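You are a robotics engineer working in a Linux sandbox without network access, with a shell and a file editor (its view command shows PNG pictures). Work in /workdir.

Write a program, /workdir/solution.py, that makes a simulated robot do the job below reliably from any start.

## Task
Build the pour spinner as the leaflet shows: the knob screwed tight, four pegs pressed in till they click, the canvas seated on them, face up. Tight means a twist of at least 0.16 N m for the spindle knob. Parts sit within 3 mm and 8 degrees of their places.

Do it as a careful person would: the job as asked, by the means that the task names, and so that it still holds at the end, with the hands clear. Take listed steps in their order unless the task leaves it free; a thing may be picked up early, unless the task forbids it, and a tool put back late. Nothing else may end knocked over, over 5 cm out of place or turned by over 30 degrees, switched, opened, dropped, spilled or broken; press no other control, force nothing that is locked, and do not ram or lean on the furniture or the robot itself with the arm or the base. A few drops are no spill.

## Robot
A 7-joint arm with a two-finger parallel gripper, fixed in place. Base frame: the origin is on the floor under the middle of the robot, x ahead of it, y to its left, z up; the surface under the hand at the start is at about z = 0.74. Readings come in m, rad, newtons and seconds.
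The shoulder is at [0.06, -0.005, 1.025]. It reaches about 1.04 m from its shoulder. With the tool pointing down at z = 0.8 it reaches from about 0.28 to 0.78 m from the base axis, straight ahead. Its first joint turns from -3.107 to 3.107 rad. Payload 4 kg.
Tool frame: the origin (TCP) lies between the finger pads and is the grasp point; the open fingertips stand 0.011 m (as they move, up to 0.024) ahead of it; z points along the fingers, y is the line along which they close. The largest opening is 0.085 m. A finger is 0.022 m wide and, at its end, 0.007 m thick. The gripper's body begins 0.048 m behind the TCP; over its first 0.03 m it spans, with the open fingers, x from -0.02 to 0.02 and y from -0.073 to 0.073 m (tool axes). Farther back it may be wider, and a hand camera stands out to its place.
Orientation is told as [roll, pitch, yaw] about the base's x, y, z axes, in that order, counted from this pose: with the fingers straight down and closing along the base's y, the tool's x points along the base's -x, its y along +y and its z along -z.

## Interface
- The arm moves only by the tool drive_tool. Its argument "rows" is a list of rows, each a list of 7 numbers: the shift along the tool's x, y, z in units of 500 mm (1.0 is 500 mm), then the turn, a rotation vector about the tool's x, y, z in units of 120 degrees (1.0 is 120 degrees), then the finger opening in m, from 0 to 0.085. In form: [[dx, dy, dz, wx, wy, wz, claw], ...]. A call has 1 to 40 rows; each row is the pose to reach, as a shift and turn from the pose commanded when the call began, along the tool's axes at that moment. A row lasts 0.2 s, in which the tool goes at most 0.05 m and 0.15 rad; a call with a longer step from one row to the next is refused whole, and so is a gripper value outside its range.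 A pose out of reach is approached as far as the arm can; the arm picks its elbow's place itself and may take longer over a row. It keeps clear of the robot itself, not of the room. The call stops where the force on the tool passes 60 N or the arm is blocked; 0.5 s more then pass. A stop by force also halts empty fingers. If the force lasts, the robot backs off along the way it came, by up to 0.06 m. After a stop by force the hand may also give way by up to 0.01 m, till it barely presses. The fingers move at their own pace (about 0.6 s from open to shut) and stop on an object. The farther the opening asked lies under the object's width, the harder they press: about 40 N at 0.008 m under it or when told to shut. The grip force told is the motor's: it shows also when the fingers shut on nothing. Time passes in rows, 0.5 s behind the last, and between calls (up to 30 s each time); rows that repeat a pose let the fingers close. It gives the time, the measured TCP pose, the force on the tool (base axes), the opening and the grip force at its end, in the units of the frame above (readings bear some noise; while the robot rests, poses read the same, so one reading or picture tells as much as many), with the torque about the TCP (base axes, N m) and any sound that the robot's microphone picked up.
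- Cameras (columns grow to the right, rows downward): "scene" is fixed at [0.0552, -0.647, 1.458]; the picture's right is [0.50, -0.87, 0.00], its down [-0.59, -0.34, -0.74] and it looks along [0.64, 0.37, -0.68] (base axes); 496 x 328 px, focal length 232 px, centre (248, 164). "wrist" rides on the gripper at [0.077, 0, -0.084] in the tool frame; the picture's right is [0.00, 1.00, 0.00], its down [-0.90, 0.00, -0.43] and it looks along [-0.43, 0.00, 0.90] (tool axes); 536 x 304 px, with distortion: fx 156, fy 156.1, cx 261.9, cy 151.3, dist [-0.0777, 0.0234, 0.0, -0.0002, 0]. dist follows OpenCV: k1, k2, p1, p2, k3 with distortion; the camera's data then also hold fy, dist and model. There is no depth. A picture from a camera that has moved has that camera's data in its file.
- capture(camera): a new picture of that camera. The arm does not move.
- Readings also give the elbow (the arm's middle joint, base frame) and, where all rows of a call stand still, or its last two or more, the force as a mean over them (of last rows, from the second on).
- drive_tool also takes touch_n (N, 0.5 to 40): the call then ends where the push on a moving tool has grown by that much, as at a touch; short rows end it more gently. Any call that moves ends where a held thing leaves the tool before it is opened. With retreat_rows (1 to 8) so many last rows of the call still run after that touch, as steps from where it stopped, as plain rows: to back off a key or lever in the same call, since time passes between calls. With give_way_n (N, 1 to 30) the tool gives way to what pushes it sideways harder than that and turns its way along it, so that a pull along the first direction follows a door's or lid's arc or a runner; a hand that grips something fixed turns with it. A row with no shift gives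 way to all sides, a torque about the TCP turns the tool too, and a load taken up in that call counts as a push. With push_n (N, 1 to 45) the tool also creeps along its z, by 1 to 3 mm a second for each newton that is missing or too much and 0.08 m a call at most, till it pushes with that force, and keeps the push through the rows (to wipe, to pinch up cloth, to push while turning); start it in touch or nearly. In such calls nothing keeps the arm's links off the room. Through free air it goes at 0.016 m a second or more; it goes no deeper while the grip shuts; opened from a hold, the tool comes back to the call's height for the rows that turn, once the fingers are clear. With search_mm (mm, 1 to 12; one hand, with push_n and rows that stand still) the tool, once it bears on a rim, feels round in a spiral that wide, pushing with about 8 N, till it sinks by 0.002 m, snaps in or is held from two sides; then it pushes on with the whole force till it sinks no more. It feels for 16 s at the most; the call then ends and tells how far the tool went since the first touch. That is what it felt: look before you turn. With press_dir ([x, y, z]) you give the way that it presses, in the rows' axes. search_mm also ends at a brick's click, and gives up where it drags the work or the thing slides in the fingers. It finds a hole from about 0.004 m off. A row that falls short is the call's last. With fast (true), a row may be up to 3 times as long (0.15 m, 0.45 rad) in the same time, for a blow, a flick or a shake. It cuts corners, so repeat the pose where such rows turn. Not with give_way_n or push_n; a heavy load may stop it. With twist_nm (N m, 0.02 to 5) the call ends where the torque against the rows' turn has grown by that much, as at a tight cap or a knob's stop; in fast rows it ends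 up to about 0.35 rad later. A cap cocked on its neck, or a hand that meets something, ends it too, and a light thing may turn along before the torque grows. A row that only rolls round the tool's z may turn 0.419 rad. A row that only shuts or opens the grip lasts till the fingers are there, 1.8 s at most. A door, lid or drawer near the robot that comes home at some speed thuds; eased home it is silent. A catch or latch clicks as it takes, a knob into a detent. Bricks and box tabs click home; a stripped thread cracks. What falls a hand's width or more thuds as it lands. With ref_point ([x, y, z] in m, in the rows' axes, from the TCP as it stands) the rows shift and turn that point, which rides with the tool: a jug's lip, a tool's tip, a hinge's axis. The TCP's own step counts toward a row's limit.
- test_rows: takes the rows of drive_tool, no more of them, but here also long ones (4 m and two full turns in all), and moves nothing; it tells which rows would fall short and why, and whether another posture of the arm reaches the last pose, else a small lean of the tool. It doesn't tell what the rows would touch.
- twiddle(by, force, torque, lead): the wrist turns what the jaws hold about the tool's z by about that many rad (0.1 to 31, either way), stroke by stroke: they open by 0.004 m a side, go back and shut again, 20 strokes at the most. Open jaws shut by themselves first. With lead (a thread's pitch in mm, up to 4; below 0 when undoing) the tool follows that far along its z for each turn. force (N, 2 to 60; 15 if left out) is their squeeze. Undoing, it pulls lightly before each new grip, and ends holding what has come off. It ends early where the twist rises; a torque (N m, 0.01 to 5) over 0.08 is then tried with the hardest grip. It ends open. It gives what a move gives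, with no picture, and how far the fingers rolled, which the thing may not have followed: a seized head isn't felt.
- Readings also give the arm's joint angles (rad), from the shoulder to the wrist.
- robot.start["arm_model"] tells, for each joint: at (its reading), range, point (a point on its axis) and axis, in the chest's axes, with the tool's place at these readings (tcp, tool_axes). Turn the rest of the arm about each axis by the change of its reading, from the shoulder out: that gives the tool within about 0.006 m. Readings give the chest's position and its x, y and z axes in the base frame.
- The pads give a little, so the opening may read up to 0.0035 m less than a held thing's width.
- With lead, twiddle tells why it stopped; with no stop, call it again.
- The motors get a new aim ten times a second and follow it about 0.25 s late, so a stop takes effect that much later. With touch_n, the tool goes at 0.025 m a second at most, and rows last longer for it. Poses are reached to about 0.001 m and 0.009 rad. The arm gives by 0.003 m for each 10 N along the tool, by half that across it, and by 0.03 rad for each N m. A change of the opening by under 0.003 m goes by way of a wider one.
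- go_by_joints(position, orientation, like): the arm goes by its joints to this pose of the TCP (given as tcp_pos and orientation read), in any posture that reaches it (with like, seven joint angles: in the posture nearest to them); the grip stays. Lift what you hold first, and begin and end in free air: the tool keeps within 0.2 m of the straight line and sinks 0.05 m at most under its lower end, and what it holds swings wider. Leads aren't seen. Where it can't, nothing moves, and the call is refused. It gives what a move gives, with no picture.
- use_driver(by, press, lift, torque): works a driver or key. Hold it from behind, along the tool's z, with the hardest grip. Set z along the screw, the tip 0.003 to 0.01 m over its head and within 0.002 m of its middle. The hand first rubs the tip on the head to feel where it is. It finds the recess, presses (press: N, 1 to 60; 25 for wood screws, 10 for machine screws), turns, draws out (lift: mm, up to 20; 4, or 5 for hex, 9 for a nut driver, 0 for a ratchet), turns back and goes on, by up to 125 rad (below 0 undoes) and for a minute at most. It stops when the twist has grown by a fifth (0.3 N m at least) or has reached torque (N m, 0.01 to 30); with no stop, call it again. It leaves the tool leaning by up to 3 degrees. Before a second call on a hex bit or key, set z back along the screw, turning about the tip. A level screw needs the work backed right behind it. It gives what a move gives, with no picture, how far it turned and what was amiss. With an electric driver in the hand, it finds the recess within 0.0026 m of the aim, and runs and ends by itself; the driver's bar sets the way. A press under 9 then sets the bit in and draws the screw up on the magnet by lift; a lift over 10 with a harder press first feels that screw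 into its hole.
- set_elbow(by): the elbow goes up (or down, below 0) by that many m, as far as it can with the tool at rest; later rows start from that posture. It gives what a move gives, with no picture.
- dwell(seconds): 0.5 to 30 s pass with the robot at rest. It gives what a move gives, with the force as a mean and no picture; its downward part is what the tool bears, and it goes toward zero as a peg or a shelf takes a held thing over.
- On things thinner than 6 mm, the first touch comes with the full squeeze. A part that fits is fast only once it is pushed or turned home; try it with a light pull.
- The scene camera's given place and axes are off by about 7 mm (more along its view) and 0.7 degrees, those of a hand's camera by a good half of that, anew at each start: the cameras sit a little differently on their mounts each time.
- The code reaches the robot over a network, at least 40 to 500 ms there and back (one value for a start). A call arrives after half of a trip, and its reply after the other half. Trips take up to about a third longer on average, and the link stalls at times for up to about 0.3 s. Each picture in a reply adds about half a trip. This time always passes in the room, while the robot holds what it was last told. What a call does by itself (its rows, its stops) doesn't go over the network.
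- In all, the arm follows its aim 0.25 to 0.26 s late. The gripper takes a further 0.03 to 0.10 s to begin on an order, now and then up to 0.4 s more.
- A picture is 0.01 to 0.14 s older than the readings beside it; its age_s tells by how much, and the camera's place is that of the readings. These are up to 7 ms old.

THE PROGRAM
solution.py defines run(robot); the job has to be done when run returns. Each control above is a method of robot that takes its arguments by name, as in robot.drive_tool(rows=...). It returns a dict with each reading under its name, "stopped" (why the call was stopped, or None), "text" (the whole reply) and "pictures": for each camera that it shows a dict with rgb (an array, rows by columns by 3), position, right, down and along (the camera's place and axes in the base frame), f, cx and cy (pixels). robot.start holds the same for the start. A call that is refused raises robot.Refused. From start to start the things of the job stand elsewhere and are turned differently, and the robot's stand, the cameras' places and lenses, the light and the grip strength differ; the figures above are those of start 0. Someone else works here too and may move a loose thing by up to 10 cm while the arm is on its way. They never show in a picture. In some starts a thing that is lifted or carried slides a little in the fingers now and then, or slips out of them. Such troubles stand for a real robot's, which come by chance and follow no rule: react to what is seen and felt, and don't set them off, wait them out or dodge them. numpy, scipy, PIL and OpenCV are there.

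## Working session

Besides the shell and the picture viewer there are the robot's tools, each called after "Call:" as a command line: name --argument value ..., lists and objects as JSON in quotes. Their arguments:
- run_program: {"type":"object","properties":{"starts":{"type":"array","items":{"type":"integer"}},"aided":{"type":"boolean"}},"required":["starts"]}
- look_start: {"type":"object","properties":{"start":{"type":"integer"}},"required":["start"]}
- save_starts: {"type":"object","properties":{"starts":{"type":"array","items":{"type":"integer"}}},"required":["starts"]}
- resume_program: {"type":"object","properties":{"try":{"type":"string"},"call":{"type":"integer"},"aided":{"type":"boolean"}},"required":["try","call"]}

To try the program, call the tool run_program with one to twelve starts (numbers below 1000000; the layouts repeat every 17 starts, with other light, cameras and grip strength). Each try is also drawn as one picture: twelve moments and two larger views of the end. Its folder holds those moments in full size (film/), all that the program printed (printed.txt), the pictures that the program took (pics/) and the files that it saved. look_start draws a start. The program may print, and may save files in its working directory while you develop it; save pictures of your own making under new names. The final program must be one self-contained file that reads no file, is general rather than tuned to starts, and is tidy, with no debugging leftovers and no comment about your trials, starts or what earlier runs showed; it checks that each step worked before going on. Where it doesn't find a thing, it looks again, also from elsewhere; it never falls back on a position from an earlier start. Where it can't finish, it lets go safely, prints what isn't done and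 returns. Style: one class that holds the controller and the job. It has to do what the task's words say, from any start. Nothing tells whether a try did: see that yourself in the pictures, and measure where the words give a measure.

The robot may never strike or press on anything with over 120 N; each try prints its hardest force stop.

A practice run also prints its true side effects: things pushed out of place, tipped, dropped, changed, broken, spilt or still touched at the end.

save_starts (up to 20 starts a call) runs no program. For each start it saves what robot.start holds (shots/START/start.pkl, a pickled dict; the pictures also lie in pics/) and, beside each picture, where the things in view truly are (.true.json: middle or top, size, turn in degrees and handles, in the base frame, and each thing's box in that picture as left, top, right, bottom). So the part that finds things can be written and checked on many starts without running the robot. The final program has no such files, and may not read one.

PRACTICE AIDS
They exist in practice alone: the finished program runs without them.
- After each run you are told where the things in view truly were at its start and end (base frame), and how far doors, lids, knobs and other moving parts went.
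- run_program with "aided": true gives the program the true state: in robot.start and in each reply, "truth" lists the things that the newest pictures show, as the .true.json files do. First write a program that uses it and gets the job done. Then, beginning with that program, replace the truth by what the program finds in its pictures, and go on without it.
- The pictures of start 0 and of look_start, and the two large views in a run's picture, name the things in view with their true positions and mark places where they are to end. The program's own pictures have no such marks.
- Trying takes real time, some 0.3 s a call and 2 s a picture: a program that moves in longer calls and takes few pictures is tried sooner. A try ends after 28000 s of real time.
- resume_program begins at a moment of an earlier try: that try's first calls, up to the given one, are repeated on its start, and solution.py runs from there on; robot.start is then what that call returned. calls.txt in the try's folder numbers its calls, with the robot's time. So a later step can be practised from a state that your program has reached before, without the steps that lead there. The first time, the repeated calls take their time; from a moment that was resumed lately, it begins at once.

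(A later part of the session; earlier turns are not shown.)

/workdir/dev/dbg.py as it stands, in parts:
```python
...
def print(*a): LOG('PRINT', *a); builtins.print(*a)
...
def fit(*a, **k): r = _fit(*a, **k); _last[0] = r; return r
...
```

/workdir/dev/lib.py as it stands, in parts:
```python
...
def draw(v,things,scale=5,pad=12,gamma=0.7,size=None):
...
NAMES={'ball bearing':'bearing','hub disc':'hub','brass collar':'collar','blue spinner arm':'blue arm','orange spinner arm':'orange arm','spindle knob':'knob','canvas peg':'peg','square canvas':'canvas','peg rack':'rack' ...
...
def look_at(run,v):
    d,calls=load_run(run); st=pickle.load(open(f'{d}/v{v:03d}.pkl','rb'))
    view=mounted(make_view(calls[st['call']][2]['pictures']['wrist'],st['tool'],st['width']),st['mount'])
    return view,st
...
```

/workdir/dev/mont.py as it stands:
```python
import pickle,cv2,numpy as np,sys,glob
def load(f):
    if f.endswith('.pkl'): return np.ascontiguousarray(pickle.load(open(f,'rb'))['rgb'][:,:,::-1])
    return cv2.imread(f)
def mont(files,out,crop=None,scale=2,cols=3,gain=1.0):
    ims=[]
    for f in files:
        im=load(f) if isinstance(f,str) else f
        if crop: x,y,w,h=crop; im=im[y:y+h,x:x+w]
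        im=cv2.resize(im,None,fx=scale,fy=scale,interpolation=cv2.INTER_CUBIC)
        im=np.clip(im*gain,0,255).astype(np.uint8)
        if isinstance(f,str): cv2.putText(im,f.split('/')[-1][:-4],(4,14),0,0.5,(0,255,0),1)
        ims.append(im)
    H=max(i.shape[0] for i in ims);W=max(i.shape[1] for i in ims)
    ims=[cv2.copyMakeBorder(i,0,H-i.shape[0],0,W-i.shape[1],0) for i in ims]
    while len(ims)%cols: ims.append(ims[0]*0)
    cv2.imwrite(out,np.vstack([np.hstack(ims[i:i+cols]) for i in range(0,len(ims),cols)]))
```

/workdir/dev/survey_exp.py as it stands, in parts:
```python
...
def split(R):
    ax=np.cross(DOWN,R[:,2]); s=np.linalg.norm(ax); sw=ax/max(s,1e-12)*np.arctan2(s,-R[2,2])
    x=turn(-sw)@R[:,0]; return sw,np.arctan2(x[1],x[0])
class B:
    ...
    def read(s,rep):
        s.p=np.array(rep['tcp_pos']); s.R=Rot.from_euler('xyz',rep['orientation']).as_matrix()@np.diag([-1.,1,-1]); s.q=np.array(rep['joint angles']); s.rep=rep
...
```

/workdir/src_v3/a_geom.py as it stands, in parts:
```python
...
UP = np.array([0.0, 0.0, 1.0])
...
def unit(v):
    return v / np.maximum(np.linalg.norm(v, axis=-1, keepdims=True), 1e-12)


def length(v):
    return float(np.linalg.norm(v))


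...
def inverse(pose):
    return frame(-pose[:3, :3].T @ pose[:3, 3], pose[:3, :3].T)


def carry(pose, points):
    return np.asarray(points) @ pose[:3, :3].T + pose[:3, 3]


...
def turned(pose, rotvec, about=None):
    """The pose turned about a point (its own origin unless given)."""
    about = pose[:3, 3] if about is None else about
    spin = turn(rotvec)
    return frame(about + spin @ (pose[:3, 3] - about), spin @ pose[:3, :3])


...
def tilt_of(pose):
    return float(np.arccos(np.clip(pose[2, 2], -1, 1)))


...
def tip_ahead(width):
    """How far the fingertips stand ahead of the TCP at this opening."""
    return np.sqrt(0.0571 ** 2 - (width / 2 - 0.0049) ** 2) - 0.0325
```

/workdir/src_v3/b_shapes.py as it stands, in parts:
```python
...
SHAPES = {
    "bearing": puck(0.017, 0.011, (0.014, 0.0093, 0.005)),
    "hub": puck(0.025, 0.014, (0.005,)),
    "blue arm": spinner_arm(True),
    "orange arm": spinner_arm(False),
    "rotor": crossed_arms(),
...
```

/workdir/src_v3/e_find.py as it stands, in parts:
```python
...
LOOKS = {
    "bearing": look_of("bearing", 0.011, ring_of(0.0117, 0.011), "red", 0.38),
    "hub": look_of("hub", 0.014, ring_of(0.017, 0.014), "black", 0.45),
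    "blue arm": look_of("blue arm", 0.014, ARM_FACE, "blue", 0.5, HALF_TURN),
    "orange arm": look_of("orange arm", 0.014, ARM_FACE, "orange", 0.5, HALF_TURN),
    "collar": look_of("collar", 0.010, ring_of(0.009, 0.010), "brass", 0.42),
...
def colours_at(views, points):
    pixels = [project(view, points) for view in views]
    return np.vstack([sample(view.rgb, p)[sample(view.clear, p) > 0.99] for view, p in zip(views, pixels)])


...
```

```bash
cd /workdir; dev/L 131 all | sed -n '/stack blue arm/,/stack orange/p' | cut -c1-175 | grep -v -E "drive 1 "; cat src/e_find.py
```

```text
== stack blue arm #59
  grip blue arm direct True cost 0.15 lean 0 open 0.038 posture [ 0.4   0.46 -1.56] 
    #60 drive 13  [0.4371, -0.131, 0.8276] F [-0.3, -0.1, 0.0]  w 0.0381 t 132.9  
  look v18 #61 
  confirm True sup 0.89/360 blue arm true [0.428, -0.157, 0.747] err [-1.2 -0.   0. ] tilt 0.0/0 yawerr 0.1 
    #66 drive 13 {'touch_n': 4} [0.4351, -0.1312, 0.7654] F [-0.5, -1.1, 0.3] [0.0, 0.03, 0.01] w 0.0381 t 140.3  
  touch False 
    #69 drive 3  [0.4351, -0.1306, 0.8051] F [0.8, 0.4, -0.6]  w 0.0003 t 143.5  
PRINT the blue arm slipped out of the fingers; trying again
== stack blue arm #69
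== search blue arm #69
    #70 drive 16  [0.399, -0.1459, 0.9405] F [1.0, 1.4, 0.7]  w 0.085 t 147.8  
  look v19 #71 
  spot blue arm [(array([ 0.427, -0.157,  0.74 ]), np.float64(0.72), 0.0)] 
    #72 drive 6  [0.3983, -0.1701, 0.9413] F [0.1, -0.4, 0.5]  w 0.085 t 151.8  
  look v20 #73 
  spot blue arm [(array([ 0.427, -0.157,  0.74 ]), np.float64(0.72), 0.0)] 
  grip blue arm direct True cost 0.15 lean 0 open 0.038 posture [ 0.4   0.46 -1.56] 
    #74 drive 20  [0.4366, -0.13, 0.8248] F [0.3, 0.0, 0.1]  w 0.0381 t 159.9  
  look v21 #75 
  confirm False sup 0.03/361 blue arm true [0.482, -0.158, 0.747] err [-54.6   1.4   0. ] tilt 0.0/0 yawerr -0.7 
  spot blue arm [(array([ 0.478, -0.158,  0.74 ]), np.float64(0.64), 0.0)] 
  grip blue arm direct True cost 0.15 lean 0 open 0.038 posture [ 0.45  0.57 -1.6 ] 
    #76 drive 3  [0.4852, -0.1309, 0.8262] F [1.1, -0.3, -0.5]  w 0.0381 t 163.9  
  look v22 #77 
  confirm False sup 0.26/360 blue arm true [0.485, -0.158, 0.747] err [-6.9  0.5  0. ] tilt 0.0/0 yawerr -0.4 
  spot blue arm [(array([ 0.484, -0.158,  0.74 ]), np.float64(0.84), 0.0)] 
  grip blue arm direct True cost 0.15 lean 0 open 0.038 posture [ 0.46  0.58 -1.6 ] 
  look v23 #79 
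  confirm True sup 0.88/361 blue arm true [0.485, -0.158, 0.747] err [-0.6  0.2  0. ] tilt 0.0/0 yawerr -0.5 
    #82 drive 13 {'touch_n': 4} [0.4955, -0.1317, 0.7665] F [-0.4, -0.1, 0.1] [-0.02, 0.0, 0.01] w 0.0381 t 173.4  
  touch False 
    #86 drive 3  [0.4929, -0.1301, 0.8072] F [0.6, -0.1, -1.3]  w 0.0218 t 177.6  
  grasp True w 0.0218 
    #87 drive 9  [0.6695, -0.2938, 0.8735] F [-0.8, -0.4, -0.9]  w 0.0218 t 180.5  
  look v24 #88 
  prior         [28.1 -0.  26.3] blue arm true [0.67, -0.322, 0.852] err [-0.5  0.2  1.6] tilt 0.1/3 yawerr 0.0
  in hand sup 0.84/306 [27.8  0.5 27.2] blue arm true [0.67, -0.322, 0.852] err [-1.   0.3  0.8] tilt 1.6/3 yawerr 0.0 
  spindle sup 0.65/699 [ 0.6702 -0.3209] tray true [0.671, -0.32, 0.785] err [-0.8 -0.9  0. ] tilt 0.0/0 
    #90 drive 20 {'touch_n': 5} [0.671, -0.2931, 0.8469] F [-0.3, 1.2, 2.1] [0.0, -0.05, 0.04] w 0.0218 t 184.8 stopped in row 11: the force on the tool changed by as much as 
  touch True z 0.0801 
    #91 drive 2 {'push_n': 6, 'search_mm': 3, 'press_dir': [-0.028099453671563957, 0.0004527606135737555, 0.9996050298548854]} [0.6716, -0.2915, 0.8227] F [0.2, 0.4, 0.2]  w 0
  feel True clicks 0 z 0.0563 
    #93 drive 3  [0.6713, -0.2889, 0.873] F [-0.8, 0.5, -0.4]  w 0.0339 t 191.2  
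    #94 drive 10  [0.6433, -0.3081, 0.8802] F [0.0, -0.4, 0.4]  w 0.085 t 194.0  
  look v25 #95 
  spindle sup 0.73/756 [ 0.6701 -0.321 ] tray true [0.671, -0.32, 0.785] err [-0.9 -1.   0. ] tilt 0.0/0 
  height -0.7 blue arm true [0.671, -0.32, 0.802] err [-0.9 -1.   0. ] tilt 0.0/0 yawerr -0.4 
== stack orange arm #95

# ---------------------------------------------------------------- finding things

def ring_of(radius, z):
    return np.array([radius * heading(a) + z * UP for a in np.arange(12) * np.pi / 6])


def row_of(xs, ys, z):
    return np.array([[x, y, z] for x in xs for y in ys])


def lying(position, yaw):
    """A peg on its side, its middle over `position` and its nub toward `yaw`."""
    axes = turn(yaw * UP) @ turn([0, np.radians(83.7), 0])
    return frame(position + 0.007 * UP - 0.0275 * heading(yaw), axes)


def peg_profile():
    half = [(0, 0.0038), (0.009, 0.0038), (0.009, 0.008), (0.036, 0.008), (0.045, 0.012),
            (0.045, 0.0048), (0.055, 0.0036)]
    path = [(z - 0.0275, r, 0.01) for z, r in half + [(z, -r) for z, r in half[::-1]] + half[:1]]
    return shape(lines=list(zip(path, path[1:])), pitch=0.0015)


def look_of(name, level, face, tint, least, yaws=(0.0,), drawn=None, pose=upright, beside=None):
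    """How a thing shows: the height of its clearest edges, spots on its top and their tint,
    the least score that counts, the turns to try, and spots beside it that are darker."""
    return Record(name=name, level=level, face=face, tint=tint, least=least, yaws=yaws,
                  drawn=drawn or SHAPES[name], pose=pose, beside=beside)


HALF_TURN = np.arange(45) * np.pi / 45
ARM_FACE = row_of((-0.06, -0.04, -0.02, 0.02, 0.04, 0.06), (-0.004, 0.004), 0.014)
PEG_AXIS = np.outer((0.014, 0.02, 0.026, 0.032, 0.038), UP)
LOOKS = {
    "bearing": look_of("bearing", 0.011, ring_of(0.0117, 0.011), "red", 0.38),
    "hub": look_of("hub", 0.014, ring_of(0.017, 0.014), "black", 0.45),
    "blue arm": look_of("blue arm", 0.014, ARM_FACE, "blue", 0.5, HALF_TURN),
    "orange arm": look_of("orange arm", 0.014, ARM_FACE, "orange", 0.5, HALF_TURN),
    "collar": look_of("collar", 0.010, ring_of(0.009, 0.010), "brass", 0.42),
    "knob": look_of("knob", 0.012, ring_of(0.009, 0.0175), "black", 0.48),
    "peg": look_of("peg", 0.045, ring_of(0.0085, 0.045), "white", 0.38),
    "lying peg": look_of("peg", 0.010, PEG_AXIS, "white", 0.28, np.arange(30) * np.pi / 15, peg_profile(),
                         lying, np.r_[PEG_AXIS[:4] + (0, 0.013, 0), PEG_AXIS[:4] - (0, 0.013, 0)]),
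    "canvas": look_of("canvas", 0.016, row_of((-0.05, 0, 0.05), (-0.05, 0, 0.05), 0.016), "white", 0.55,
                      HALF_TURN[:23]),
    "rack": look_of("rack", 0.016, row_of((-0.09, -0.05, 0, 0.05, 0.09), (-0.008, 0.008), 0.016), "wood", 0.45,
                    HALF_TURN),
}


def above(value, low, high):
    return np.clip((value - low) / (high - low), 0, 1)


def tint_match(colour, tint):
    """How well colours (as multiples of the bare table's) fit a tint, from 0 to 1."""
    r, g, b = np.moveaxis(np.log(np.maximum(colour, 0) + 0.04), -1, 0)
    vivid = np.maximum(np.maximum(r, g), b) - np.minimum(np.minimum(r, g), b)
    if tint == "red":
        return above(r - g, 0.08, 0.3) * above(g - b, 0.7, 0.35)
    if tint == "black":
        return above(g, -0.25, -0.65) * above(vivid, 0.7, 0.4)
    if tint == "blue":
        return above(b - r, 0.35, 0.7) * above(g - r, 0.1, 0.3)
    if tint == "orange":
        return above(r - g, 0.2, 0.42) * above(r - b, 0.45, 0.8)
    if tint == "brass":
        return above(g - b, 0.15, 0.45) * above(r - g, 0.65, 0.4) * above(r - g, -0.15, 0)
    if tint == "wood":
        return above(r - b, 0.15, 0.35) * above(r - g, 0.5, 0.3)
    if tint == "vivid":
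        return above(vivid, 0.7, 1.1)
    return above(vivid, 0.45, 0.25) * above(g, -1.3, -0.7)


def colours_at(views, points):
    pixels = [project(view, points) for view in views]
    return np.vstack([sample(view.rgb, p)[sample(view.clear, p) > 0.99] for view, p in zip(views, pixels)])


def face_tint(views, look, pose, grey):
    """How well the thing's top has its colour in the pictures that show it."""
    colours = colours_at(views, carry(pose, look.face))
    if len(colours) < 3:
        return 0.0
    tint = float(tint_match(colours / grey, look.tint).mean())
    if look.beside is not None:
        beside = colours_at(views, carry(pose, look.beside))
        tint *= above(np.log((colours.mean() + 9) / (beside.mean() + 9)), 0.02, 0.15) if len(beside) else 0
    return tint


def nearest_views(views, point, count):
    """The pictures that show a point from nearest."""
    showing = [view for view in views if sample(view.clear, project(view, point[None]))[0] > 0.99]
    return sorted(showing, key=lambda view: length(view.eye - point))[:count]


def mean_over(level, image, points):
    """For every place on a level, the image's mean at these points around it."""
    spots = np.round(points[:, :2] / level.cell).astype(int)
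    half = np.abs(spots).max()
    padded = cv2.copyMakeBorder(image, half, half, half, half, cv2.BORDER_REPLICATE)
    return sum(padded[i:i + image.shape[0], j:j + image.shape[1]] for i, j in spots + half) / len(spots)


def candidates(views, look, area, floor, grey, count, allowed=None):
    """Things of one look that stand on a floor within an area, fitted and rated, the best first."""
    level = overhead(views, area, floor + look.level)
    tinted = tint_match(level.colour / grey, look.tint).astype(np.float32)
    light = np.log(level.colour[..., 1] + 9)
    best, best_yaw = np.zeros(tinted.shape), np.zeros(tinted.shape)
    for yaw in look.yaws:
        pose = look.pose(np.zeros(3), yaw)
        colour = mean_over(level, tinted, carry(pose, look.face))
        if look.beside is not None:
            colour *= above(mean_over(level, light, carry(pose, look.face))
                            - mean_over(level, light, carry(pose, look.beside)), 0.02, 0.15)
        score = match(level, look.drawn, look.level, yaw) * (0.15 + 0.85 * colour)
        best_yaw[score > best] = yaw
        best = np.maximum(best, score)
    if allowed is not None:
        best *= allowed(level.grid)
    found = []
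    for spot in peaks(best, count, 8, 0.12):
        showing = nearest_views(views, level.grid[spot], 5) or views
        start = look.pose(np.array([*level.grid[spot][:2], floor]), best_yaw[spot])
        result = fit(showing, SHAPES[look.name], start, (0.003, 0.003, 0, 0, 0, 0.1 * (len(look.yaws) > 1)),
                     reaches=(2.5, 2, 1.5))
        score = np.sqrt(result.support * best[spot] * face_tint(showing, look, result.pose, grey))
        found.append(Record(body=SHAPES[look.name], look=look, pose=result.pose, floor=floor, score=score))
    return sorted(found, key=lambda thing: -thing.score)


def find_tray(views, area):
    level = overhead(views, area, TABLE + TRAY_RIM, 0.005)
    for spot in peaks(match(level, SHAPES["tray"], TRAY_RIM), 1, 1, 0.55):
        start = upright([*level.grid[spot][:2], TABLE])
        return fit(views, SHAPES["tray"], start, (0.01, 0.01, 0, 0, 0, 0)).pose
    return None


def find_leaflet(views, tray):
    """The leaflet that leans behind the tray, found by its long lower edge."""
    x, y = tray[:2]
    level = overhead(views, (x + TRAY_RADIUS, x + 0.34, y - 0.45, y + 0.45), TABLE + 0.004, 0.003)
    foot = shape(lines=[((0, -0.21, 0), (0, 0.21, 0))], pitch=0.003)
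    found = []
    for yaw in np.arange(-0.2, 0.21, 0.0125):
        score = match(level, foot, 0, yaw)
        found += [(score[spot], yaw, level.grid[spot]) for spot in peaks(score, 1, 1, 0.25)]
    fits = []
    for _, yaw, middle in sorted(found, key=lambda entry: -entry[0])[:2]:
        for aside in np.arange(-0.03, 0.031, 0.01):
            start = upright(middle, yaw) @ frame((0, aside, 0), turn([0, LEAFLET_LEAN - np.pi / 2, 0]))
            fits.append(fit(nearest_views(views, middle, 4) or views, SHAPES["leaflet"],
                            start @ frame((0.1565, 0, -0.004)), (0.01, 0.01, 0, 0, 0, 0.03), reaches=(4, 3, 2)))
    return max(fits, key=lambda result: result.support).pose if fits else None


def find_bottles(views, area, grey):
    """The paint bottles: vivid patches wider than any part, each standing at its patch's near end."""
    level = overhead(views, area, TABLE + 0.01, 0.004)
    vivid = ((tint_match(level.colour / grey, "vivid") > 0.5) & (level.cover > 0.1)).astype(np.uint8)
    wide = cv2.erode(vivid, cv2.getStructuringElement(cv2.MORPH_ELLIPSE, (9, 9)), borderValue=0)
    count, labels = cv2.connectedComponents(wide)
    feet = [min(level.grid[labels == label], key=lambda p: length(p[:2])) for label in range(1, count)]
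    return [upright([*foot[:2] + 0.01 * unit(foot[:2]), TABLE]) for foot in feet]
```

```bash
cd /workdir; cat dev/lib.py; cat dev/res; dev/L 129 all | sed -n '/search peg 2 #217/,$p' | grep -E "look|confirm|spot" | cut -c1-120 | head -20; ls runs/027_start129/pics | tail -20 | tr '\n' ' '
```

```text
import sys,pickle,json,glob,time,os
exec(compile(''.join(open(f).read() for f in sorted(glob.glob('/workdir/src/[a-y]_*.py'))),'all.py','exec'))
sys.path.insert(0,'/workdir/dev')
from mont import mont
np.set_printoptions(precision=4, suppress=True, linewidth=200)
def V(pic):
    if isinstance(pic,str): pic=pickle.load(open(pic,'rb'))
    v=make_view(pic,frame(pic['tcp'],pic['R']) if 'dist' in pic else None,pic.get('width') or 0.085); v.truth=pic.get('truth'); return v
def mount_of(x): x=np.array(x)*1e-3; return frame(x[:3],turn(x[3:6]))
M0=mount_of([-1.74,0.7,6.99,1.04,1.08,2.84])
def draw(v,things,scale=5,pad=12,gamma=0.7,size=None):
    U=[sight_lines(v,b,p)[1] for b,p in things]
    A=np.vstack(U+[project(v,things[0][1][:3,3][None])]); lo=np.floor(A.min(0)-pad).astype(int); hi=np.ceil(A.max(0)+pad).astype(int)
    if size: scale=size/max(hi-lo)
    M=np.array([[scale,0,-lo[0]*scale],[0,scale,-lo[1]*scale]],float)
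    im=cv2.warpAffine(v.rgb[:,:,::-1],M,tuple(((hi-lo)*scale).astype(int).tolist()),flags=cv2.INTER_CUBIC)
    im=(np.clip(im/255,0,1)**gamma*255).astype(np.uint8)
    for u in U:
        for q in np.round((u-lo)*scale).astype(int): cv2.rectangle(im,tuple(q.tolist()),tuple((q+(scale>3)).tolist()),(0,255,0),-1)
    return im
NAMES={'ball bearing':'bearing','hub disc':'hub','brass collar':'collar','blue spinner arm':'blue arm','orange spinner arm':'orange arm','spindle knob':'knob','canvas peg':'peg','square canvas':'canvas','peg rack':'rack','canvas rest':'rest','spinner base':'tray'}
def surveys():
    D=pickle.load(open('/workdir/dev/surveys.pkl','rb'))
    for n,d in D.items():
        d['vs']=[mounted(V(p),d['M']) for p in d['pics'] if p['cam']=='wrist']
        d['area']=(0.26,0.98,d['T'][1]-0.52,d['T'][1]+0.62)
    return D
def top(im): return np.ascontiguousarray(np.clip(im[::-1,::-1,::-1],0,255).astype(np.uint8))
def load_run(run):
    d=sorted(glob.glob(f'/workdir/runs/{run}*'))[-1]; f=open(d+'/calls.pkl','rb'); out=[pickle.load(f)]
    try:
        while True: out.append(pickle.load(f))
    except EOFError: pass
    return d,out
def look_at(run,v):
    d,calls=load_run(run); st=pickle.load(open(f'{d}/v{v:03d}.pkl','rb'))
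    view=mounted(make_view(calls[st['call']][2]['pictures']['wrist'],st['tool'],st['width']),st['mount'])
    return view,st
def builder(st):
    b=SpinnerBuilder.__new__(SpinnerBuilder); b.shoulder=np.array([0.06,-0.005,1.025]); b.things={}; b.clouds={}; b.done=list(st.get('done',[])); b.held=None; b.handled=set(); b.last_seen={}
    b.grey=st.get('grey'); b.mount=st.get('mount')
    for k,p in st['things'].items():
        kind=k.split()[0] if k.startswith(('peg','bottle')) else k
        t=Record(body=slab(0.33,0.44,0.15) if k=='leaflet' else SHAPES[kind],pose=p,floor=TABLE+0.04*(k=='canvas'))
        if kind in LOOKS: t.look=LOOKS['lying peg' if kind=='peg' and tilt_of(p)>1 else kind]
        b.things[k]=t
    return b
#!/usr/bin/env python
"""res RUN V [code-file] : builds solution.py that goes on from the state at that look"""
import sys,pickle,subprocess,numpy as np,glob
run,v=sys.argv[1],int(sys.argv[2])
d=pickle.load(open(glob.glob(f'/workdir/runs/{run}*/v{v:03d}.pkl')[0],'rb'))
L=lambda a: np.round(a,6).tolist()
st=dict(things={k:L(p) for k,p in d['things'].items()},held=d['held'] and (d['held'][0],L(d['held'][1])),grey=L(d['grey']),mount=L(d['mount']),done=d['done'],width=d['width'],tool=L(d['tool']))
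code=open(sys.argv[3]).read() if len(sys.argv)>3 else 'def go(b): b.assemble()\n'
open('/tmp/tail.py','w').write(f'''
ST={st!r}
def thing_of(k,p):
    p=np.array(p); u,_,vt=np.linalg.svd(p[:3,:3]); p[:3,:3]=u@vt
    kind=k.split()[0] if k.startswith(('peg','bottle')) else k
    t=Record(body=slab(0.33,0.44,0.15) if k=='leaflet' else SHAPES[kind],pose=p,floor=TABLE+0.04*(k=='canvas'))
    if kind in LOOKS: t.look=LOOKS['lying peg' if kind=='peg' and tilt_of(p)>1 else kind]
    return t
{code}
def run(robot):
    r=Rec(robot); r.start=dict(robot.start); r.start.setdefault('arm_model',dict(point=[[0.06,-0.005,0],[0,0,0]]))
    b=SpinnerBuilder(r); b.shoulder=np.array([0.06,-0.005,1.025])
    b.things={{k:thing_of(k,p) for k,p in ST['things'].items()}}; b.mount=np.array(ST['mount']); b.grey=np.array(ST['grey']); b.done=list(ST['done']); b.claw=ST['width']
    if ST['held']: b.held=Record(name=ST['held'][0],thing=thing_of(ST['held'][0],np.eye(4)),pose=np.array(ST['held'][1]),width=ST['width']); b.claw=0.0
    try: go(b)
    except Exception: LOG(traceback.format_exc()); raise
    LOG('END',b.done)
''')
subprocess.run(['/workdir/dev/mk','/tmp/tail.py']); print('call',d['call'])
  look v39 #219 
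  spot peg 2 [(array([ 0.51 , -0.116,  0.759]), np.float64(0.62), 1.5)] 
  look v40 #221 
  spot peg 2 [(array([ 0.511, -0.115,  0.759]), np.float64(0.56), 1.5)] 
  look v41 #223 
  confirm False sup 0.76/138 peg 2 true [0.529, -0.135, 0.76] err [-0.2 -0.4  1. ] tilt 83.7/83 
  spot peg 2 [(array([ 0.618, -0.15 ,  0.812]), np.float64(0.31), 1.5)] 
  look v42 #226 
  confirm False sup 0.44/77 peg 2 true [0.623, -0.141, 0.828] err [ -3.5  18.5 -14. ] tilt 83.7/3 
  spot peg 2 [(array([ 0.62 , -0.114,  0.81 ]), np.float64(0.52), 0.0)] 
  look v43 #229 
  confirm False sup 0.24/128 peg 2 true [0.623, -0.141, 0.828] err [-3.1 26.8  8.5] tilt 0.0/3 
  spot peg 2 [(array([ 0.508, -0.112,  0.759]), np.float64(0.54), 1.5)] 
  look v44 #231 
  confirm False sup 0.78/145 peg 2 true [0.529, -0.135, 0.76] err [-2.6  2.9  1. ] tilt 83.7/83 
  spot peg 2 [(array([ 0.506, -0.082,  0.759]), np.float64(0.38), 1.5)] 
  look v45 #233 
  confirm False sup 0.29/142 peg 2 true [0.529, -0.135, 0.76] err [-15.5  26.9   1. ] tilt 83.7/83 
  spot peg 2 [(array([ 0.504, -0.104,  0.759]), np.float64(0.39), 1.5)] 
  look v46 #235 
266_wrist.json 266_wrist.png 269_wrist.json 269_wrist.png 271_wrist.json 271_wrist.png 278_wrist.json 278_wrist.png 281_wrist.json 281_wrist.png 283_wrist.json 283_wrist.png 287_wrist.json 287_wrist.png 290_wrist.json 290_wrist.png 292_wrist.json 292_wrist.png 303_wrist.json 303_wrist.png 
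```

```bash
cd /workdir; cat src/c_views.py; cat dev/mc.py
```

```text
# ---------------------------------------------------------------- pictures

def make_view(picture, tool=None, width=OPEN):
    """A picture with its camera; `tool` is the tool's pose if the camera rides on it."""
    u, _, vt = np.linalg.svd(np.array([picture[k] for k in ("right", "down", "along")]).T)
    rgb = picture["rgb"].astype(np.float32)
    view = Record(rgb=rgb, tool=tool, width=width, told=frame(picture["position"], u @ vt),
                  focal=np.array([picture["f"], picture.get("fy", picture["f"])]),
                  centre=np.array([picture["cx"], picture["cy"]]),
                  dist=np.array(picture.get("dist", np.zeros(5)), float))
    return mounted(view, np.eye(4))


def mounted(view, mount):
    """Puts the camera where the mount's correction says, and masks the fingers."""
    view.camera = view.told @ mount
    view.eye = view.camera[:3, 3]
    rows, columns = view.rgb.shape[:2]
    clear = np.zeros((rows, columns), np.uint8)
    clear[2:-2, 2:-2] = 1
    if view.tool is not None:
        clear[int(0.87 * rows):] = 0
        for piece in hand_pieces(view.width):
            pixels = np.clip(project(view, carry(view.tool, piece)), -2000, 2000)
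            cv2.fillConvexPoly(clear, cv2.convexHull(np.round(pixels).astype(np.int32)), 0)
    view.clear = cv2.erode(clear, np.ones((3, 3), np.uint8)).astype(np.float32)
    return view


def project(view, points, camera=None):
    camera = view.camera if camera is None else camera
    local = (points - camera[:3, 3]) @ camera[:3, :3]
    flat = np.clip(local[..., :2] / np.maximum(local[..., 2:], 1e-3), -6, 6)
    x, y = flat[..., 0], flat[..., 1]
    k1, k2, p1, p2, k3 = view.dist
    r2 = x * x + y * y
    gain = 1 + r2 * (k1 + r2 * (k2 + r2 * k3))
    bent = np.stack([x * gain + 2 * p1 * x * y + p2 * (r2 + 2 * x * x),
                     y * gain + 2 * p2 * x * y + p1 * (r2 + 2 * y * y)], -1)
    return bent * view.focal + view.centre


def sample(image, pixels, method=cv2.INTER_LINEAR, border=cv2.BORDER_CONSTANT):
    grid = np.clip(pixels, -9, 9999).astype(np.float32)
    if grid.ndim == 2:
        return cv2.remap(image, grid[None], None, method, borderMode=border)[0]
    return cv2.remap(image, grid, None, method, borderMode=border)


def sight_lines(view, body, pose, others=()):
    """The shape's visible edge points with their pixels and edge normals in a picture."""
    points, tangents = outline(body, pose, view.eye, others)
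    pixels = project(view, points)
    run = project(view, points + 0.0002 * tangents) - pixels
    keep = sample(view.clear, pixels) > 0.99 if len(points) else np.zeros(0, bool)
    share = np.minimum(np.linalg.norm(run, axis=1) / 0.0002 * body.pitch, 2.0)
    normals = unit(run)[:, ::-1] * (1, -1)
    return points[keep], pixels[keep], normals[keep], share[keep]


def edge_profiles(view, pixels, normals, reach):
    """Contrast along each normal, less the contrast across it, at quarter-pixel steps."""
    steps = np.arange(-reach - 0.5, reach + 0.51, 0.25)
    line = pixels[:, None] + steps[:, None] * normals[:, None]
    along = 0.75 * normals[:, None, ::-1] * (1, -1)
    left, right = (sample(view.rgb, line + way * along, cv2.INTER_CUBIC, cv2.BORDER_REPLICATE)
                   for way in (-1, 1))
    middle = (left + right) / 2
    step = np.linalg.norm(middle[:, 4:] - middle[:, :-4], axis=2)
    slant = np.linalg.norm(left - right, axis=2)[:, 2:-2] / 1.5
    level = np.linalg.norm(middle, axis=2).mean(1, keepdims=True) + 40
    return steps[2:-2], step / level, slant / level


def find_edges(view, pixels, normals, reach):
    """Offset of the best edge near each pixel, and how much it is to be trusted (0 to 1)."""
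    steps, step, slant = edge_profiles(view, pixels, normals, reach)
    inner = step[:, 1:-1]
    peak = (inner >= step[:, :-2]) & (inner > step[:, 2:])
    clean = np.maximum(inner - slant[:, 1:-1], 0) * peak
    best = np.argmax(np.sqrt(clean) * np.exp(-(steps[1:-1] / reach) ** 2), axis=1)
    rows = np.arange(len(pixels))
    a, b, c = step[rows, best], step[rows, best + 1], step[rows, best + 2]
    offset = steps[best + 1] + 0.125 * np.clip((a - c) / np.minimum(a - 2 * b + c, -1e-9), -1, 1)
    strength = clean[rows, best] ** 2
    return offset, strength / (strength + 0.025 ** 2)


def fit(views, body, pose, slack, others=(), reaches=(4, 3, 2, 1.5, 1.5), about=None, axes=np.eye(3)):
    """Moves a shape onto the edges in the pictures.

    `slack` is how far it may be off: three shifts and three turns along `axes`, 0 where fixed.
    Returns its pose, the share of its outline that lies on edges, and how much outline was seen.
    """
    slack, total = np.asarray(slack, float), np.zeros(6)
    pivot = np.zeros(3) if about is None else about
    support = seen = 0.0
    for reach in reaches:
        middle, rows = carry(pose, pivot), []
        for view in views:
            points, pixels, normals, share = sight_lines(view, body, pose, others)
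            if len(points) < 6:
                continue
            offset, trust = find_edges(view, pixels, normals, reach)
            pull = np.stack([((project(view, points + 1e-4 * axis) - pixels) * normals).sum(1) / 1e-4
                             for axis in axes.T], 1)
            rows.append(np.c_[pull, np.cross((points - middle) @ axes, pull), offset, trust, share])
        if not rows:
            return Record(pose=pose, support=0.0, seen=0.0)
        rows = np.vstack(rows)
        slope, (offset, trust, share) = rows[:, :6] * slack, rows[:, 6:].T
        move = np.zeros(6)
        for scale in (reach, reach / 2, reach / 3):
            weight = share * trust / (1 + ((offset - slope @ move) / scale) ** 2) ** 2 / 2
            move = np.linalg.solve(slope.T @ (slope * weight[:, None]) + np.eye(6),
                                   slope.T @ (weight * offset) - total)
        total += move
        pose = shifted(turned(pose, axes @ (move * slack)[3:], middle), axes @ (move * slack)[:3])
        seen = share.sum()
        support = (share * trust * np.exp(-((offset - slope @ move) / 0.9) ** 2)).sum() / seen
    return Record(pose=pose, support=support, seen=seen)


def level_grid(area, height, cell):
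    xs, ys = np.arange(area[0], area[1], cell), np.arange(area[2], area[3], cell)
    return np.stack([*np.meshgrid(xs, ys, indexing="ij"), np.full((len(xs), len(ys)), height)], -1)


def lay_flat(view, grid):
    """A picture laid on a level grid, and its sharpness there in pixels a cell (0 where hidden)."""
    rows, columns = grid.shape[:2]
    cell = grid[1, 0, 0] - grid[0, 0, 0]
    i, j = np.mgrid[:rows // 4 + 2, :columns // 4 + 2]
    sparse = grid[0, 0] + np.stack([i, j, 0 * i], -1) * 4 * cell
    sharp = view.focal[0] * cell * (view.eye[2] - grid[0, 0, 2]) / ((sparse - view.eye) ** 2).sum(2)
    dense = cv2.warpAffine(np.dstack([project(view, sparse), sharp]).astype(np.float32),
                           np.diag([4.0, 4.0, 1.0])[:2], (columns, rows))
    pixels = dense[..., :2]
    flat = np.maximum(sample(view.rgb, pixels, cv2.INTER_CUBIC, cv2.BORDER_REPLICATE), 0)
    return flat, np.maximum(dense[..., 2], 0) * (sample(view.clear, pixels) > 0.99)


def overhead(views, area, height, cell=0.002):
    """The pictures laid flat on a level: mean edge direction, median colour and cover."""
    grid = level_grid(area, height, cell)
    edges, layers, weights = 0, [], []
    for view in views:
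        flat, sharp = lay_flat(view, grid)
        weight = np.minimum(1.5 * cv2.erode(sharp, np.ones((3, 3), np.uint8)), 1) ** 2
        light = cv2.GaussianBlur(np.log(flat + 20), (0, 0), 0.6)
        gx, gy = (cv2.Scharr(light, -1, *way) / 32 for way in ((0, 1), (1, 0)))
        doubled = [cv2.transform(part, np.ones((1, 3))) for part in (gx * gx - gy * gy, 2 * gx * gy)]
        edges = edges + np.array(doubled) * weight / (cv2.magnitude(*doubled) + 0.05 ** 2)
        layers.append(flat)
        weights.append(weight)
    layers, weights = np.array(layers), np.array(weights)
    cover, order = weights.sum(0), np.argsort(layers[..., 1], axis=0)
    middle = np.argmax(np.cumsum(np.take_along_axis(weights, order, 0), 0) >= cover / 2, axis=0)
    colour = np.take_along_axis(layers, np.take_along_axis(order, middle[None], 0)[..., None], 0)[0]
    return Record(grid=grid, cell=cell, colour=colour, cover=cover, edges=edges / (cover + 0.05))


def match(level, body, height, yaw=0.0):
    """How well the shape's edges at that height fit a level's edges, for every place on it."""
    on_level = (abs(body.points[:, 2] - height) < 0.0021) & (abs(body.tangents[:, 2]) < 0.1)
    points = body.points[on_level] @ turn(yaw * UP).T / level.cell
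    doubled = 2 * (np.arctan2(body.tangents[on_level, 1], body.tangents[on_level, 0]) + yaw)
    half = int(np.abs(points[:, :2]).max()) + 2
    kernel = np.zeros((2 * half + 1, 2 * half + 1, 2), np.float32)
    i, j = np.round(points[:, :2] + half).astype(int).T
    np.add.at(kernel, (i, j), -np.c_[np.cos(doubled), np.sin(doubled)] / len(points))
    return sum(cv2.filter2D(level.edges[k], -1, kernel[..., k], borderType=cv2.BORDER_CONSTANT)
               for k in (0, 1))


def peaks(score, count, apart, floor):
    score, found = score.copy(), []
    while len(found) < count and score.max() > floor:
        i, j = np.unravel_index(score.argmax(), score.shape)
        found.append((i, j))
        score[max(0, i - apart):i + apart + 1, max(0, j - apart):j + apart + 1] = -np.inf
    return found

exec(open('/workdir/dev/lib.py').read()); exec(open('/workdir/dev/layouts.py').read())
Ls=layouts(); mode=sys.argv[1]; rng=np.random.default_rng(int(sys.argv[2]) if len(sys.argv)>2 else 0)
def stage(T,name):
    T=dict(T); b=builder(dict(things=T)); tray=T['tray'][:3,3]
    order=list(STACK)+sorted(PEGS,key=lambda p:(p==name and mode!='nom',tilt_of(T[p])))+['canvas']
    for n in order[:order.index(name)]:
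        if n in STACK: b.things[n].pose=upright(tray+SEATS[n]*UP,np.pi/2*(n=='blue arm'))
        else: b.things[n].pose=b.holes()[0][1]
        b.done.append(n)
    return b
def plan(b,name):
    t=b.things[name]
    if t.look is LOOKS['lying peg']: places,rise=b.table_places(name,np.eye(4)),0.024
    elif name in STACK: places,rise=b.seats(name),SPINDLE_TIP-SEATS[name]+0.015
    elif name in PEGS: places,rise=b.holes(),0.024
    else: places,rise=b.canvas_seats(),0.03
    try:
        g,d=b.choose_grip(name,places,rise); return 'direct' if d else 'indirect',g
    except RuntimeError: return 'NONE',None
import collections
stats=collections.Counter(); bad=[]
for n,T in Ls.items():
    names={'nom':list(STACK)+list(PEGS)+['canvas'],'peg':list(PEGS)*3,'stack':list(STACK)*2,'canvas':['canvas']*4}[mode]
    for name in names:
        b=stage(T,name); t=b.things[name]
        if mode!='nom':
            for _ in range(200):
                d=rng.uniform(0.04,0.1)*heading(rng.uniform(0,7))
                P=lying(np.array([*middle_of(t)[:2],TABLE])+d,rng.uniform(0,7)) if name in PEGS else shifted(t.pose,d)
                if name=='canvas': P=shifted(t.pose,0.4*d); break
                pts=carry(P,t.body.points)
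                if min(distance_to(o.body,carry(inverse(o.pose),pts)).min() for k,o in b.things.items() if k!=name)>0.002 and length((P-T['tray'])[:2,3])>0.13: break
            t.pose=P
            if name in PEGS: t.look=LOOKS['lying peg']
        t0=time.time(); r,g=plan(b,name); dt=time.time()-t0
        stats[r]+=1
        if r=='NONE' or mode=='nom' and (r!='direct' or tilt_of(t.pose)>1 or g.opening-g.width<0.01 or dt>4) or dt>12:
            print(n,name,r,t.pose[:3,3].round(3),'R',round(length((middle_of(t)-b.shoulder)[:2]),2),g and f'lean {np.degrees(tilt_of(-g.tool)):.0f} open {g.opening:.3f} cost {g.cost:.2f}',f'{dt:.1f}s',flush=True)
        if r=='NONE': bad.append((name,dict(things={k:o.pose for k,o in b.things.items()},done=b.done)))
print(mode,stats); pickle.dump(bad,open(f'/tmp/bad_{mode}.pkl','wb'))
```

```bash
cd /workdir; cat > /tmp/a.py <<'E'
exec(open('/workdir/dev/lib.py').read())
ims=[]
for run,vs in (('027_start129',(39,40,41)),('027_start131',None)):
    if vs is None:
        d=sorted(glob.glob(f'/workdir/runs/{run}/v*.pkl')); vs=[int(x[-7:-4]) for x in d[-2:]]
    for v in vs:
        view,st=look_at(run,v); ims.append((np.clip(view.rgb[:,:,::-1]/255,0,1)**0.8*255).astype(np.uint8))
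        if v==41 and '129' in run:
            P=st['things']['peg 2']; r=fit([view],SHAPES['peg'],P,(0.003,0.003,0,0,0,0.05)); L=LOOKS['lying peg']
            print(colours_at([view],carry(r.pose,L.face)),colours_at([view],carry(r.pose,L.beside)),st['grey'])
            ims.append(cv2.resize(draw(view,[(SHAPES['peg'],r.pose)],5,30),(536,304)))
mont(ims,'v/a.png',scale=1.4,cols=2)
E
python /tmp/a.py
```

```text
[[197.7891 191.1094 180.0391]
 [ 52.1641  47.3203  37.3203]
 [ 46.834   41.      32.0625]
 [ 51.9785  47.1289  39.2793]
 [131.2344 126.5078 119.9219]] [[145.9844 143.0469 136.9219]
 [ 84.0762  79.4189  70.5762]
 [ 54.9102  49.9141  42.1641]
 [ 46.9141  43.1641  36.0938]
 [119.2578 122.9141 120.4365]
 [114.4414 117.6289 114.9629]
 [113.3467 115.7988 112.6738]
 [116.6309 118.2852 114.9727]] [173.7217 163.6609 147.0898]
```

View /workdir/v/a.png

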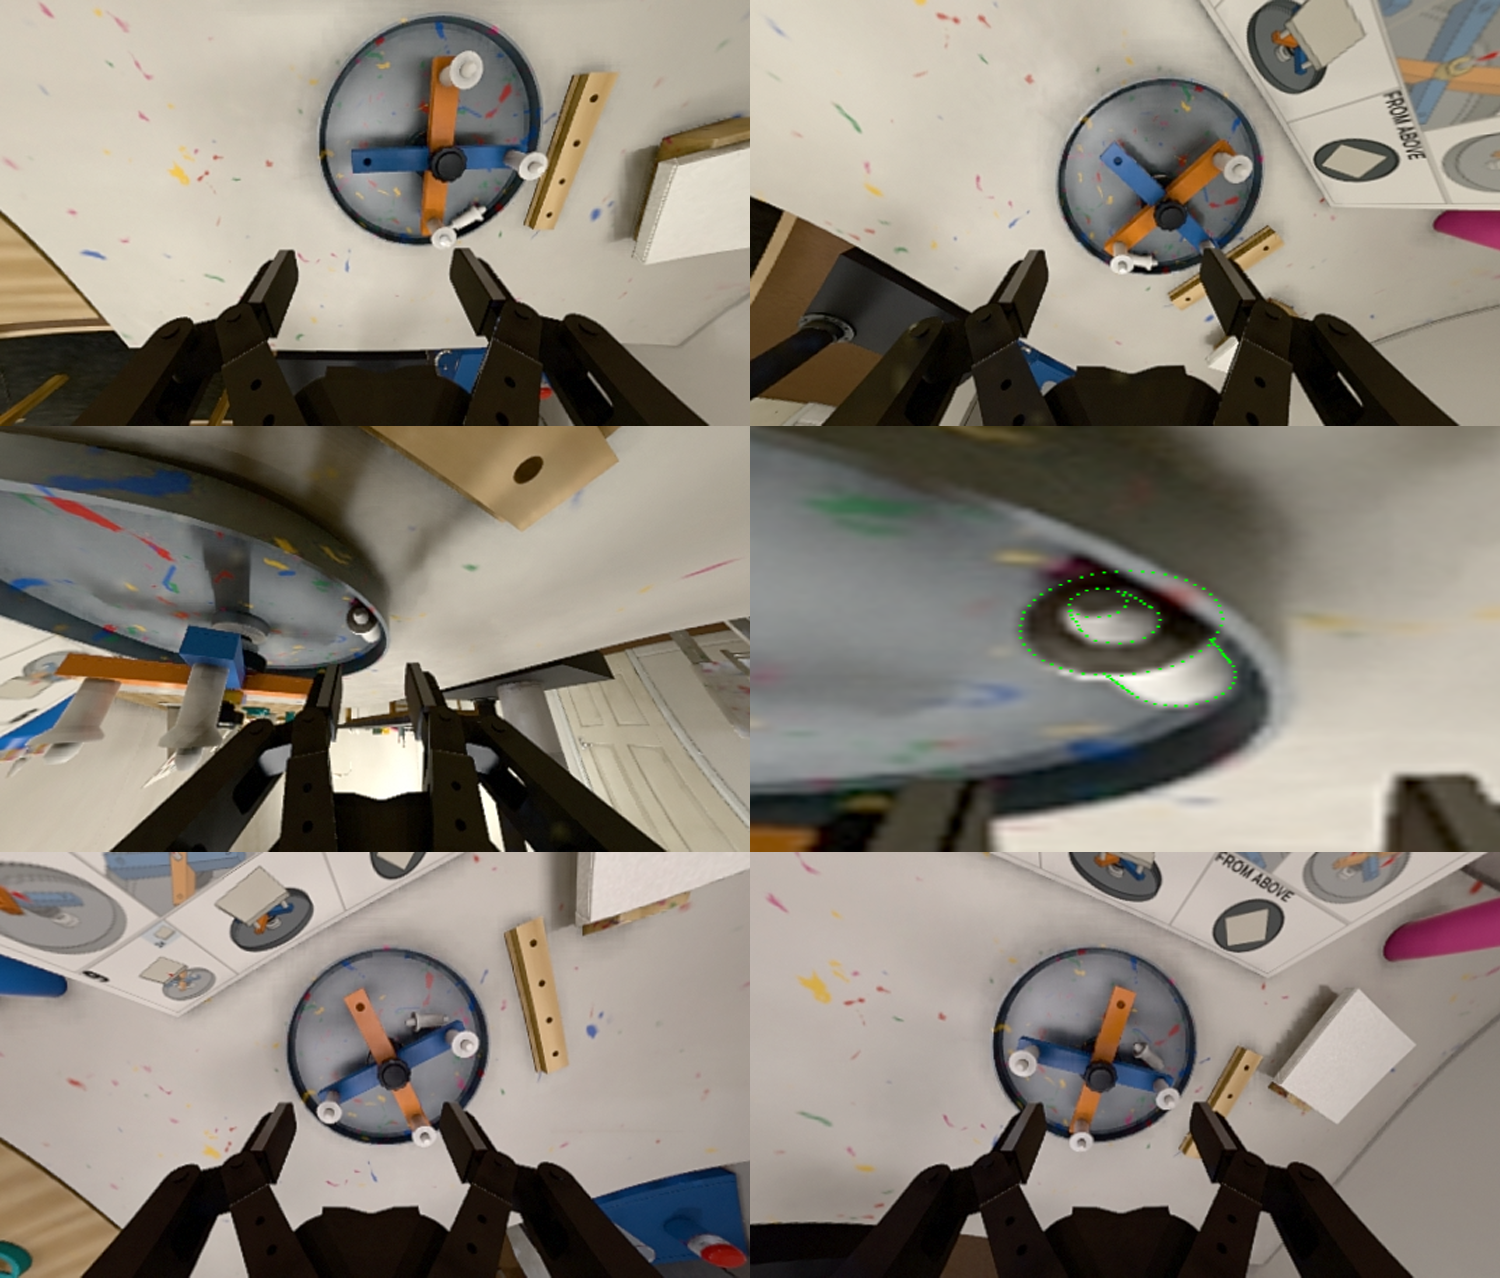

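```bash
cd /workdir; cp -r src src_v4; cat src/a_geom.py | sed -n 1,93p; cat > /tmp/a.py <<'E'
exec(open('/workdir/dev/lib.py').read())
for run,v in (('027_start132',55),('027_start132',45),('027_start132',40),('027_start129',33),('027_start130',33),('027_start130',34),('027_start131',24)):
    view,st=look_at(run,v)
    if not st['held']: print('none',run,v); continue
    name,hp=st['held']; tool=st['tool']; before=tool@hp; body=SHAPES['peg' if name.startswith('peg') else name]
    pivot=carry(inverse(hp),(0,0,tip_ahead(st['width'])-0.008))
    level=unit(np.cross(tool[:3,1],UP)); axes=np.array([level,tool[:3,1],np.cross(level,tool[:3,1])]).T
    print(run,v,name,[ (t['centre'],t['tilt']) for t in st['truth'] if NAMES.get(t['name'])==name.split(' ')[0] and length(np.array(t['centre'])-before[:3,3])<0.05])
    for a in (-0.45,-0.3,-0.15,0,0.15,0.3,0.45):
        r=fit([view],body,turned(before,a*tool[:3,1],carry(before,pivot)),(0.0002,0.0005,0.004,0.005,0.08,0.005),reaches=(6,4,3,2,1.5,1.5),about=pivot,axes=axes)
        print('  ',a,round(r.support,2),round(r.seen),round(np.degrees(tilt_of(r.pose)),1),carry(r.pose,0.0275*UP))
E
python /tmp/a.py
```

```text
"""Builds the pour spinner: bearing, hub, both arms, collar, knob, four pegs and the canvas."""
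from itertools import product
from types import SimpleNamespace as Record

import cv2
import numpy as np
from scipy.optimize import least_squares
from scipy.spatial.transform import Rotation

UP = np.array([0.0, 0.0, 1.0])
TABLE = 0.7405
OPEN = 0.085


# ---------------------------------------------------------------- geometry

def unit(v):
    return v / np.maximum(np.linalg.norm(v, axis=-1, keepdims=True), 1e-12)


def length(v):
    return float(np.linalg.norm(v))


def wrap(angle, period=2 * np.pi):
    return (angle + period / 2) % period - period / 2


def heading(angle):
    return np.array([np.cos(angle), np.sin(angle), 0.0])


def bearing_of(v):
    return float(np.arctan2(v[1], v[0]))


def turn(rotvec):
    return cv2.Rodrigues(np.asarray(rotvec, float))[0]


def rotvec_of(matrix):
    return Rotation.from_matrix(matrix[:3, :3]).as_rotvec()


def frame(position=(0, 0, 0), axes=np.eye(3)):
    pose = np.eye(4)
    pose[:3, :3], pose[:3, 3] = axes, position
    return pose


def upright(position, yaw=0.0):
    return frame(position, turn(yaw * UP))


def inverse(pose):
    return frame(-pose[:3, :3].T @ pose[:3, 3], pose[:3, :3].T)


def carry(pose, points):
    return np.asarray(points) @ pose[:3, :3].T + pose[:3, 3]


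def shifted(pose, by):
    return frame(pose[:3, 3] + by, pose[:3, :3])


def turned(pose, rotvec, about=None):
    """The pose turned about a point (its own origin unless given)."""
    about = pose[:3, 3] if about is None else about
    spin = turn(rotvec)
    return frame(about + spin @ (pose[:3, 3] - about), spin @ pose[:3, :3])


def swing(a, b):
    """The shortest rotation vector that takes direction a to direction b."""
    axis = np.cross(a, b)
    return unit(axis) * np.arctan2(length(axis), a @ b)


def tilt_of(pose):
    return float(np.arccos(np.clip(pose[2, 2], -1, 1)))


def hand(twist, lean=0.0, toward=0.0):
    """Tool axes: fingers down, camera on the side `twist`, then the tips leant `toward` a bearing."""
    down = np.array([heading(twist), heading(twist - np.pi / 2), -UP]).T
    return turn(lean * heading(toward - np.pi / 2)) @ down


def tip_ahead(width):
    """How far the fingertips stand ahead of the TCP at this opening."""
    return np.sqrt(0.0571 ** 2 - (width / 2 - 0.0049) ** 2) - 0.0325

027_start132 55 peg 4 [([0.405, -0.109, 0.786], 17)]
   -0.45 0.27 122 22.3 [ 0.4125 -0.1132  0.7912]
   -0.3 0.44 129 4.3 [ 0.4101 -0.1121  0.79  ]
   -0.15 0.53 136 2.7 [ 0.4099 -0.112   0.7899]
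   0 0.53 136 2.2 [ 0.4098 -0.112   0.7899]
   0.15 0.35 103 15.2 [ 0.408  -0.111   0.7871]
   0.3 0.39 103 20.4 [ 0.4076 -0.1107  0.7875]
   0.45 0.39 100 24.5 [ 0.4074 -0.1103  0.7868]
027_start132 45 peg 4 [([0.41, -0.111, 0.787], 0)]
   -0.45 0.41 124 19.0 [ 0.4124 -0.1129  0.7903]
   -0.3 0.62 126 6.3 [ 0.4109 -0.112   0.7894]
   -0.15 0.67 126 4.2 [ 0.4107 -0.1118  0.7893]
   0 0.67 139 1.7 [ 0.4105 -0.1116  0.7889]
   0.15 0.65 136 1.1 [ 0.4104 -0.1116  0.789 ]
   0.3 0.32 101 16.2 [ 0.409  -0.1105  0.7867]
   0.45 0.36 101 24.4 [ 0.4085 -0.1102  0.7862]
027_start132 40 peg 4 [([0.411, -0.112, 0.787], 1)]
   -0.45 0.33 125 18.8 [ 0.4133 -0.1142  0.7898]
   -0.3 0.55 123 4.4 [ 0.4113 -0.1135  0.7894]
   -0.15 0.64 140 2.5 [ 0.4111 -0.1134  0.7892]
   0 0.64 138 1.4 [ 0.411  -0.1133  0.7892]
   0.15 0.46 94 3.1 [ 0.4106 -0.1129  0.7887]
   0.3 0.36 89 14.1 [ 0.4098 -0.112   0.7879]
   0.45 0.38 99 24.7 [ 0.4089 -0.1116  0.7862]
027_start129 33 peg 2 [([0.619, 0.003, 0.848], 7)]
   -0.45 0.1 47 26.7 [ 0.6065 -0.0043  0.8528]
   -0.3 0.32 48 20.1 [ 0.6096 -0.0031  0.85  ]
   -0.15 0.27 41 7.5 [ 0.6161 -0.0008  0.8512]
   0 0.59 46 1.0 [0.6195 0.0005 0.8503]
   0.15 0.52 46 0.2 [0.62   0.0007 0.8496]
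   0.3 0.35 42 16.9 [0.6289 0.0038 0.8507]
   0.45 0.22 48 26.3 [0.6335 0.0055 0.8527]
027_start130 33 peg 2 [([0.548, -0.373, 0.848], 1)]
   -0.45 0.4 60 22.0 [ 0.539  -0.3663  0.8506]
   -0.3 0.4 63 21.4 [ 0.5393 -0.3665  0.8506]
   -0.15 0.71 99 0.4 [ 0.547  -0.3725  0.8488]
   0 0.72 100 0.6 [ 0.5471 -0.3726  0.8488]
   0.15 0.44 104 8.0 [ 0.5495 -0.375   0.8494]
   0.3 0.34 110 16.1 [ 0.5522 -0.3775  0.8499]
   0.45 0.29 115 17.7 [ 0.5529 -0.3778  0.8507]
027_start130 34 peg 2 [([0.548, -0.367, 0.848], 4)]
   -0.45 0.46 62 24.7 [ 0.5406 -0.3604  0.8484]
   -0.3 0.45 60 23.8 [ 0.5409 -0.3607  0.8484]
   -0.15 0.6 93 4.4 [ 0.547  -0.3668  0.8491]
   0 0.58 93 3.7 [ 0.5473 -0.3669  0.8492]
   0.15 0.33 105 9.1 [ 0.5519 -0.3705  0.8498]
   0.3 0.29 125 22.5 [ 0.5564 -0.3744  0.8502]
   0.45 0.28 125 24.2 [ 0.5571 -0.3747  0.8502]
027_start131 24 blue arm []
   -0.45 0.29 298 22.3 [ 0.67   -0.3263  0.868 ]
   -0.3 0.49 298 9.7 [ 0.669  -0.3244  0.8728]
   -0.15 0.84 304 3.2 [ 0.6685 -0.3227  0.8728]
   0 0.84 304 3.1 [ 0.6685 -0.3227  0.8728]
   0.15 0.57 304 0.3 [ 0.6687 -0.3217  0.8701]
   0.3 0.33 267 12.6 [ 0.6702 -0.3173  0.88  ]
   0.45 0.24 231 27.3 [ 0.6696 -0.3107  0.8883]
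```

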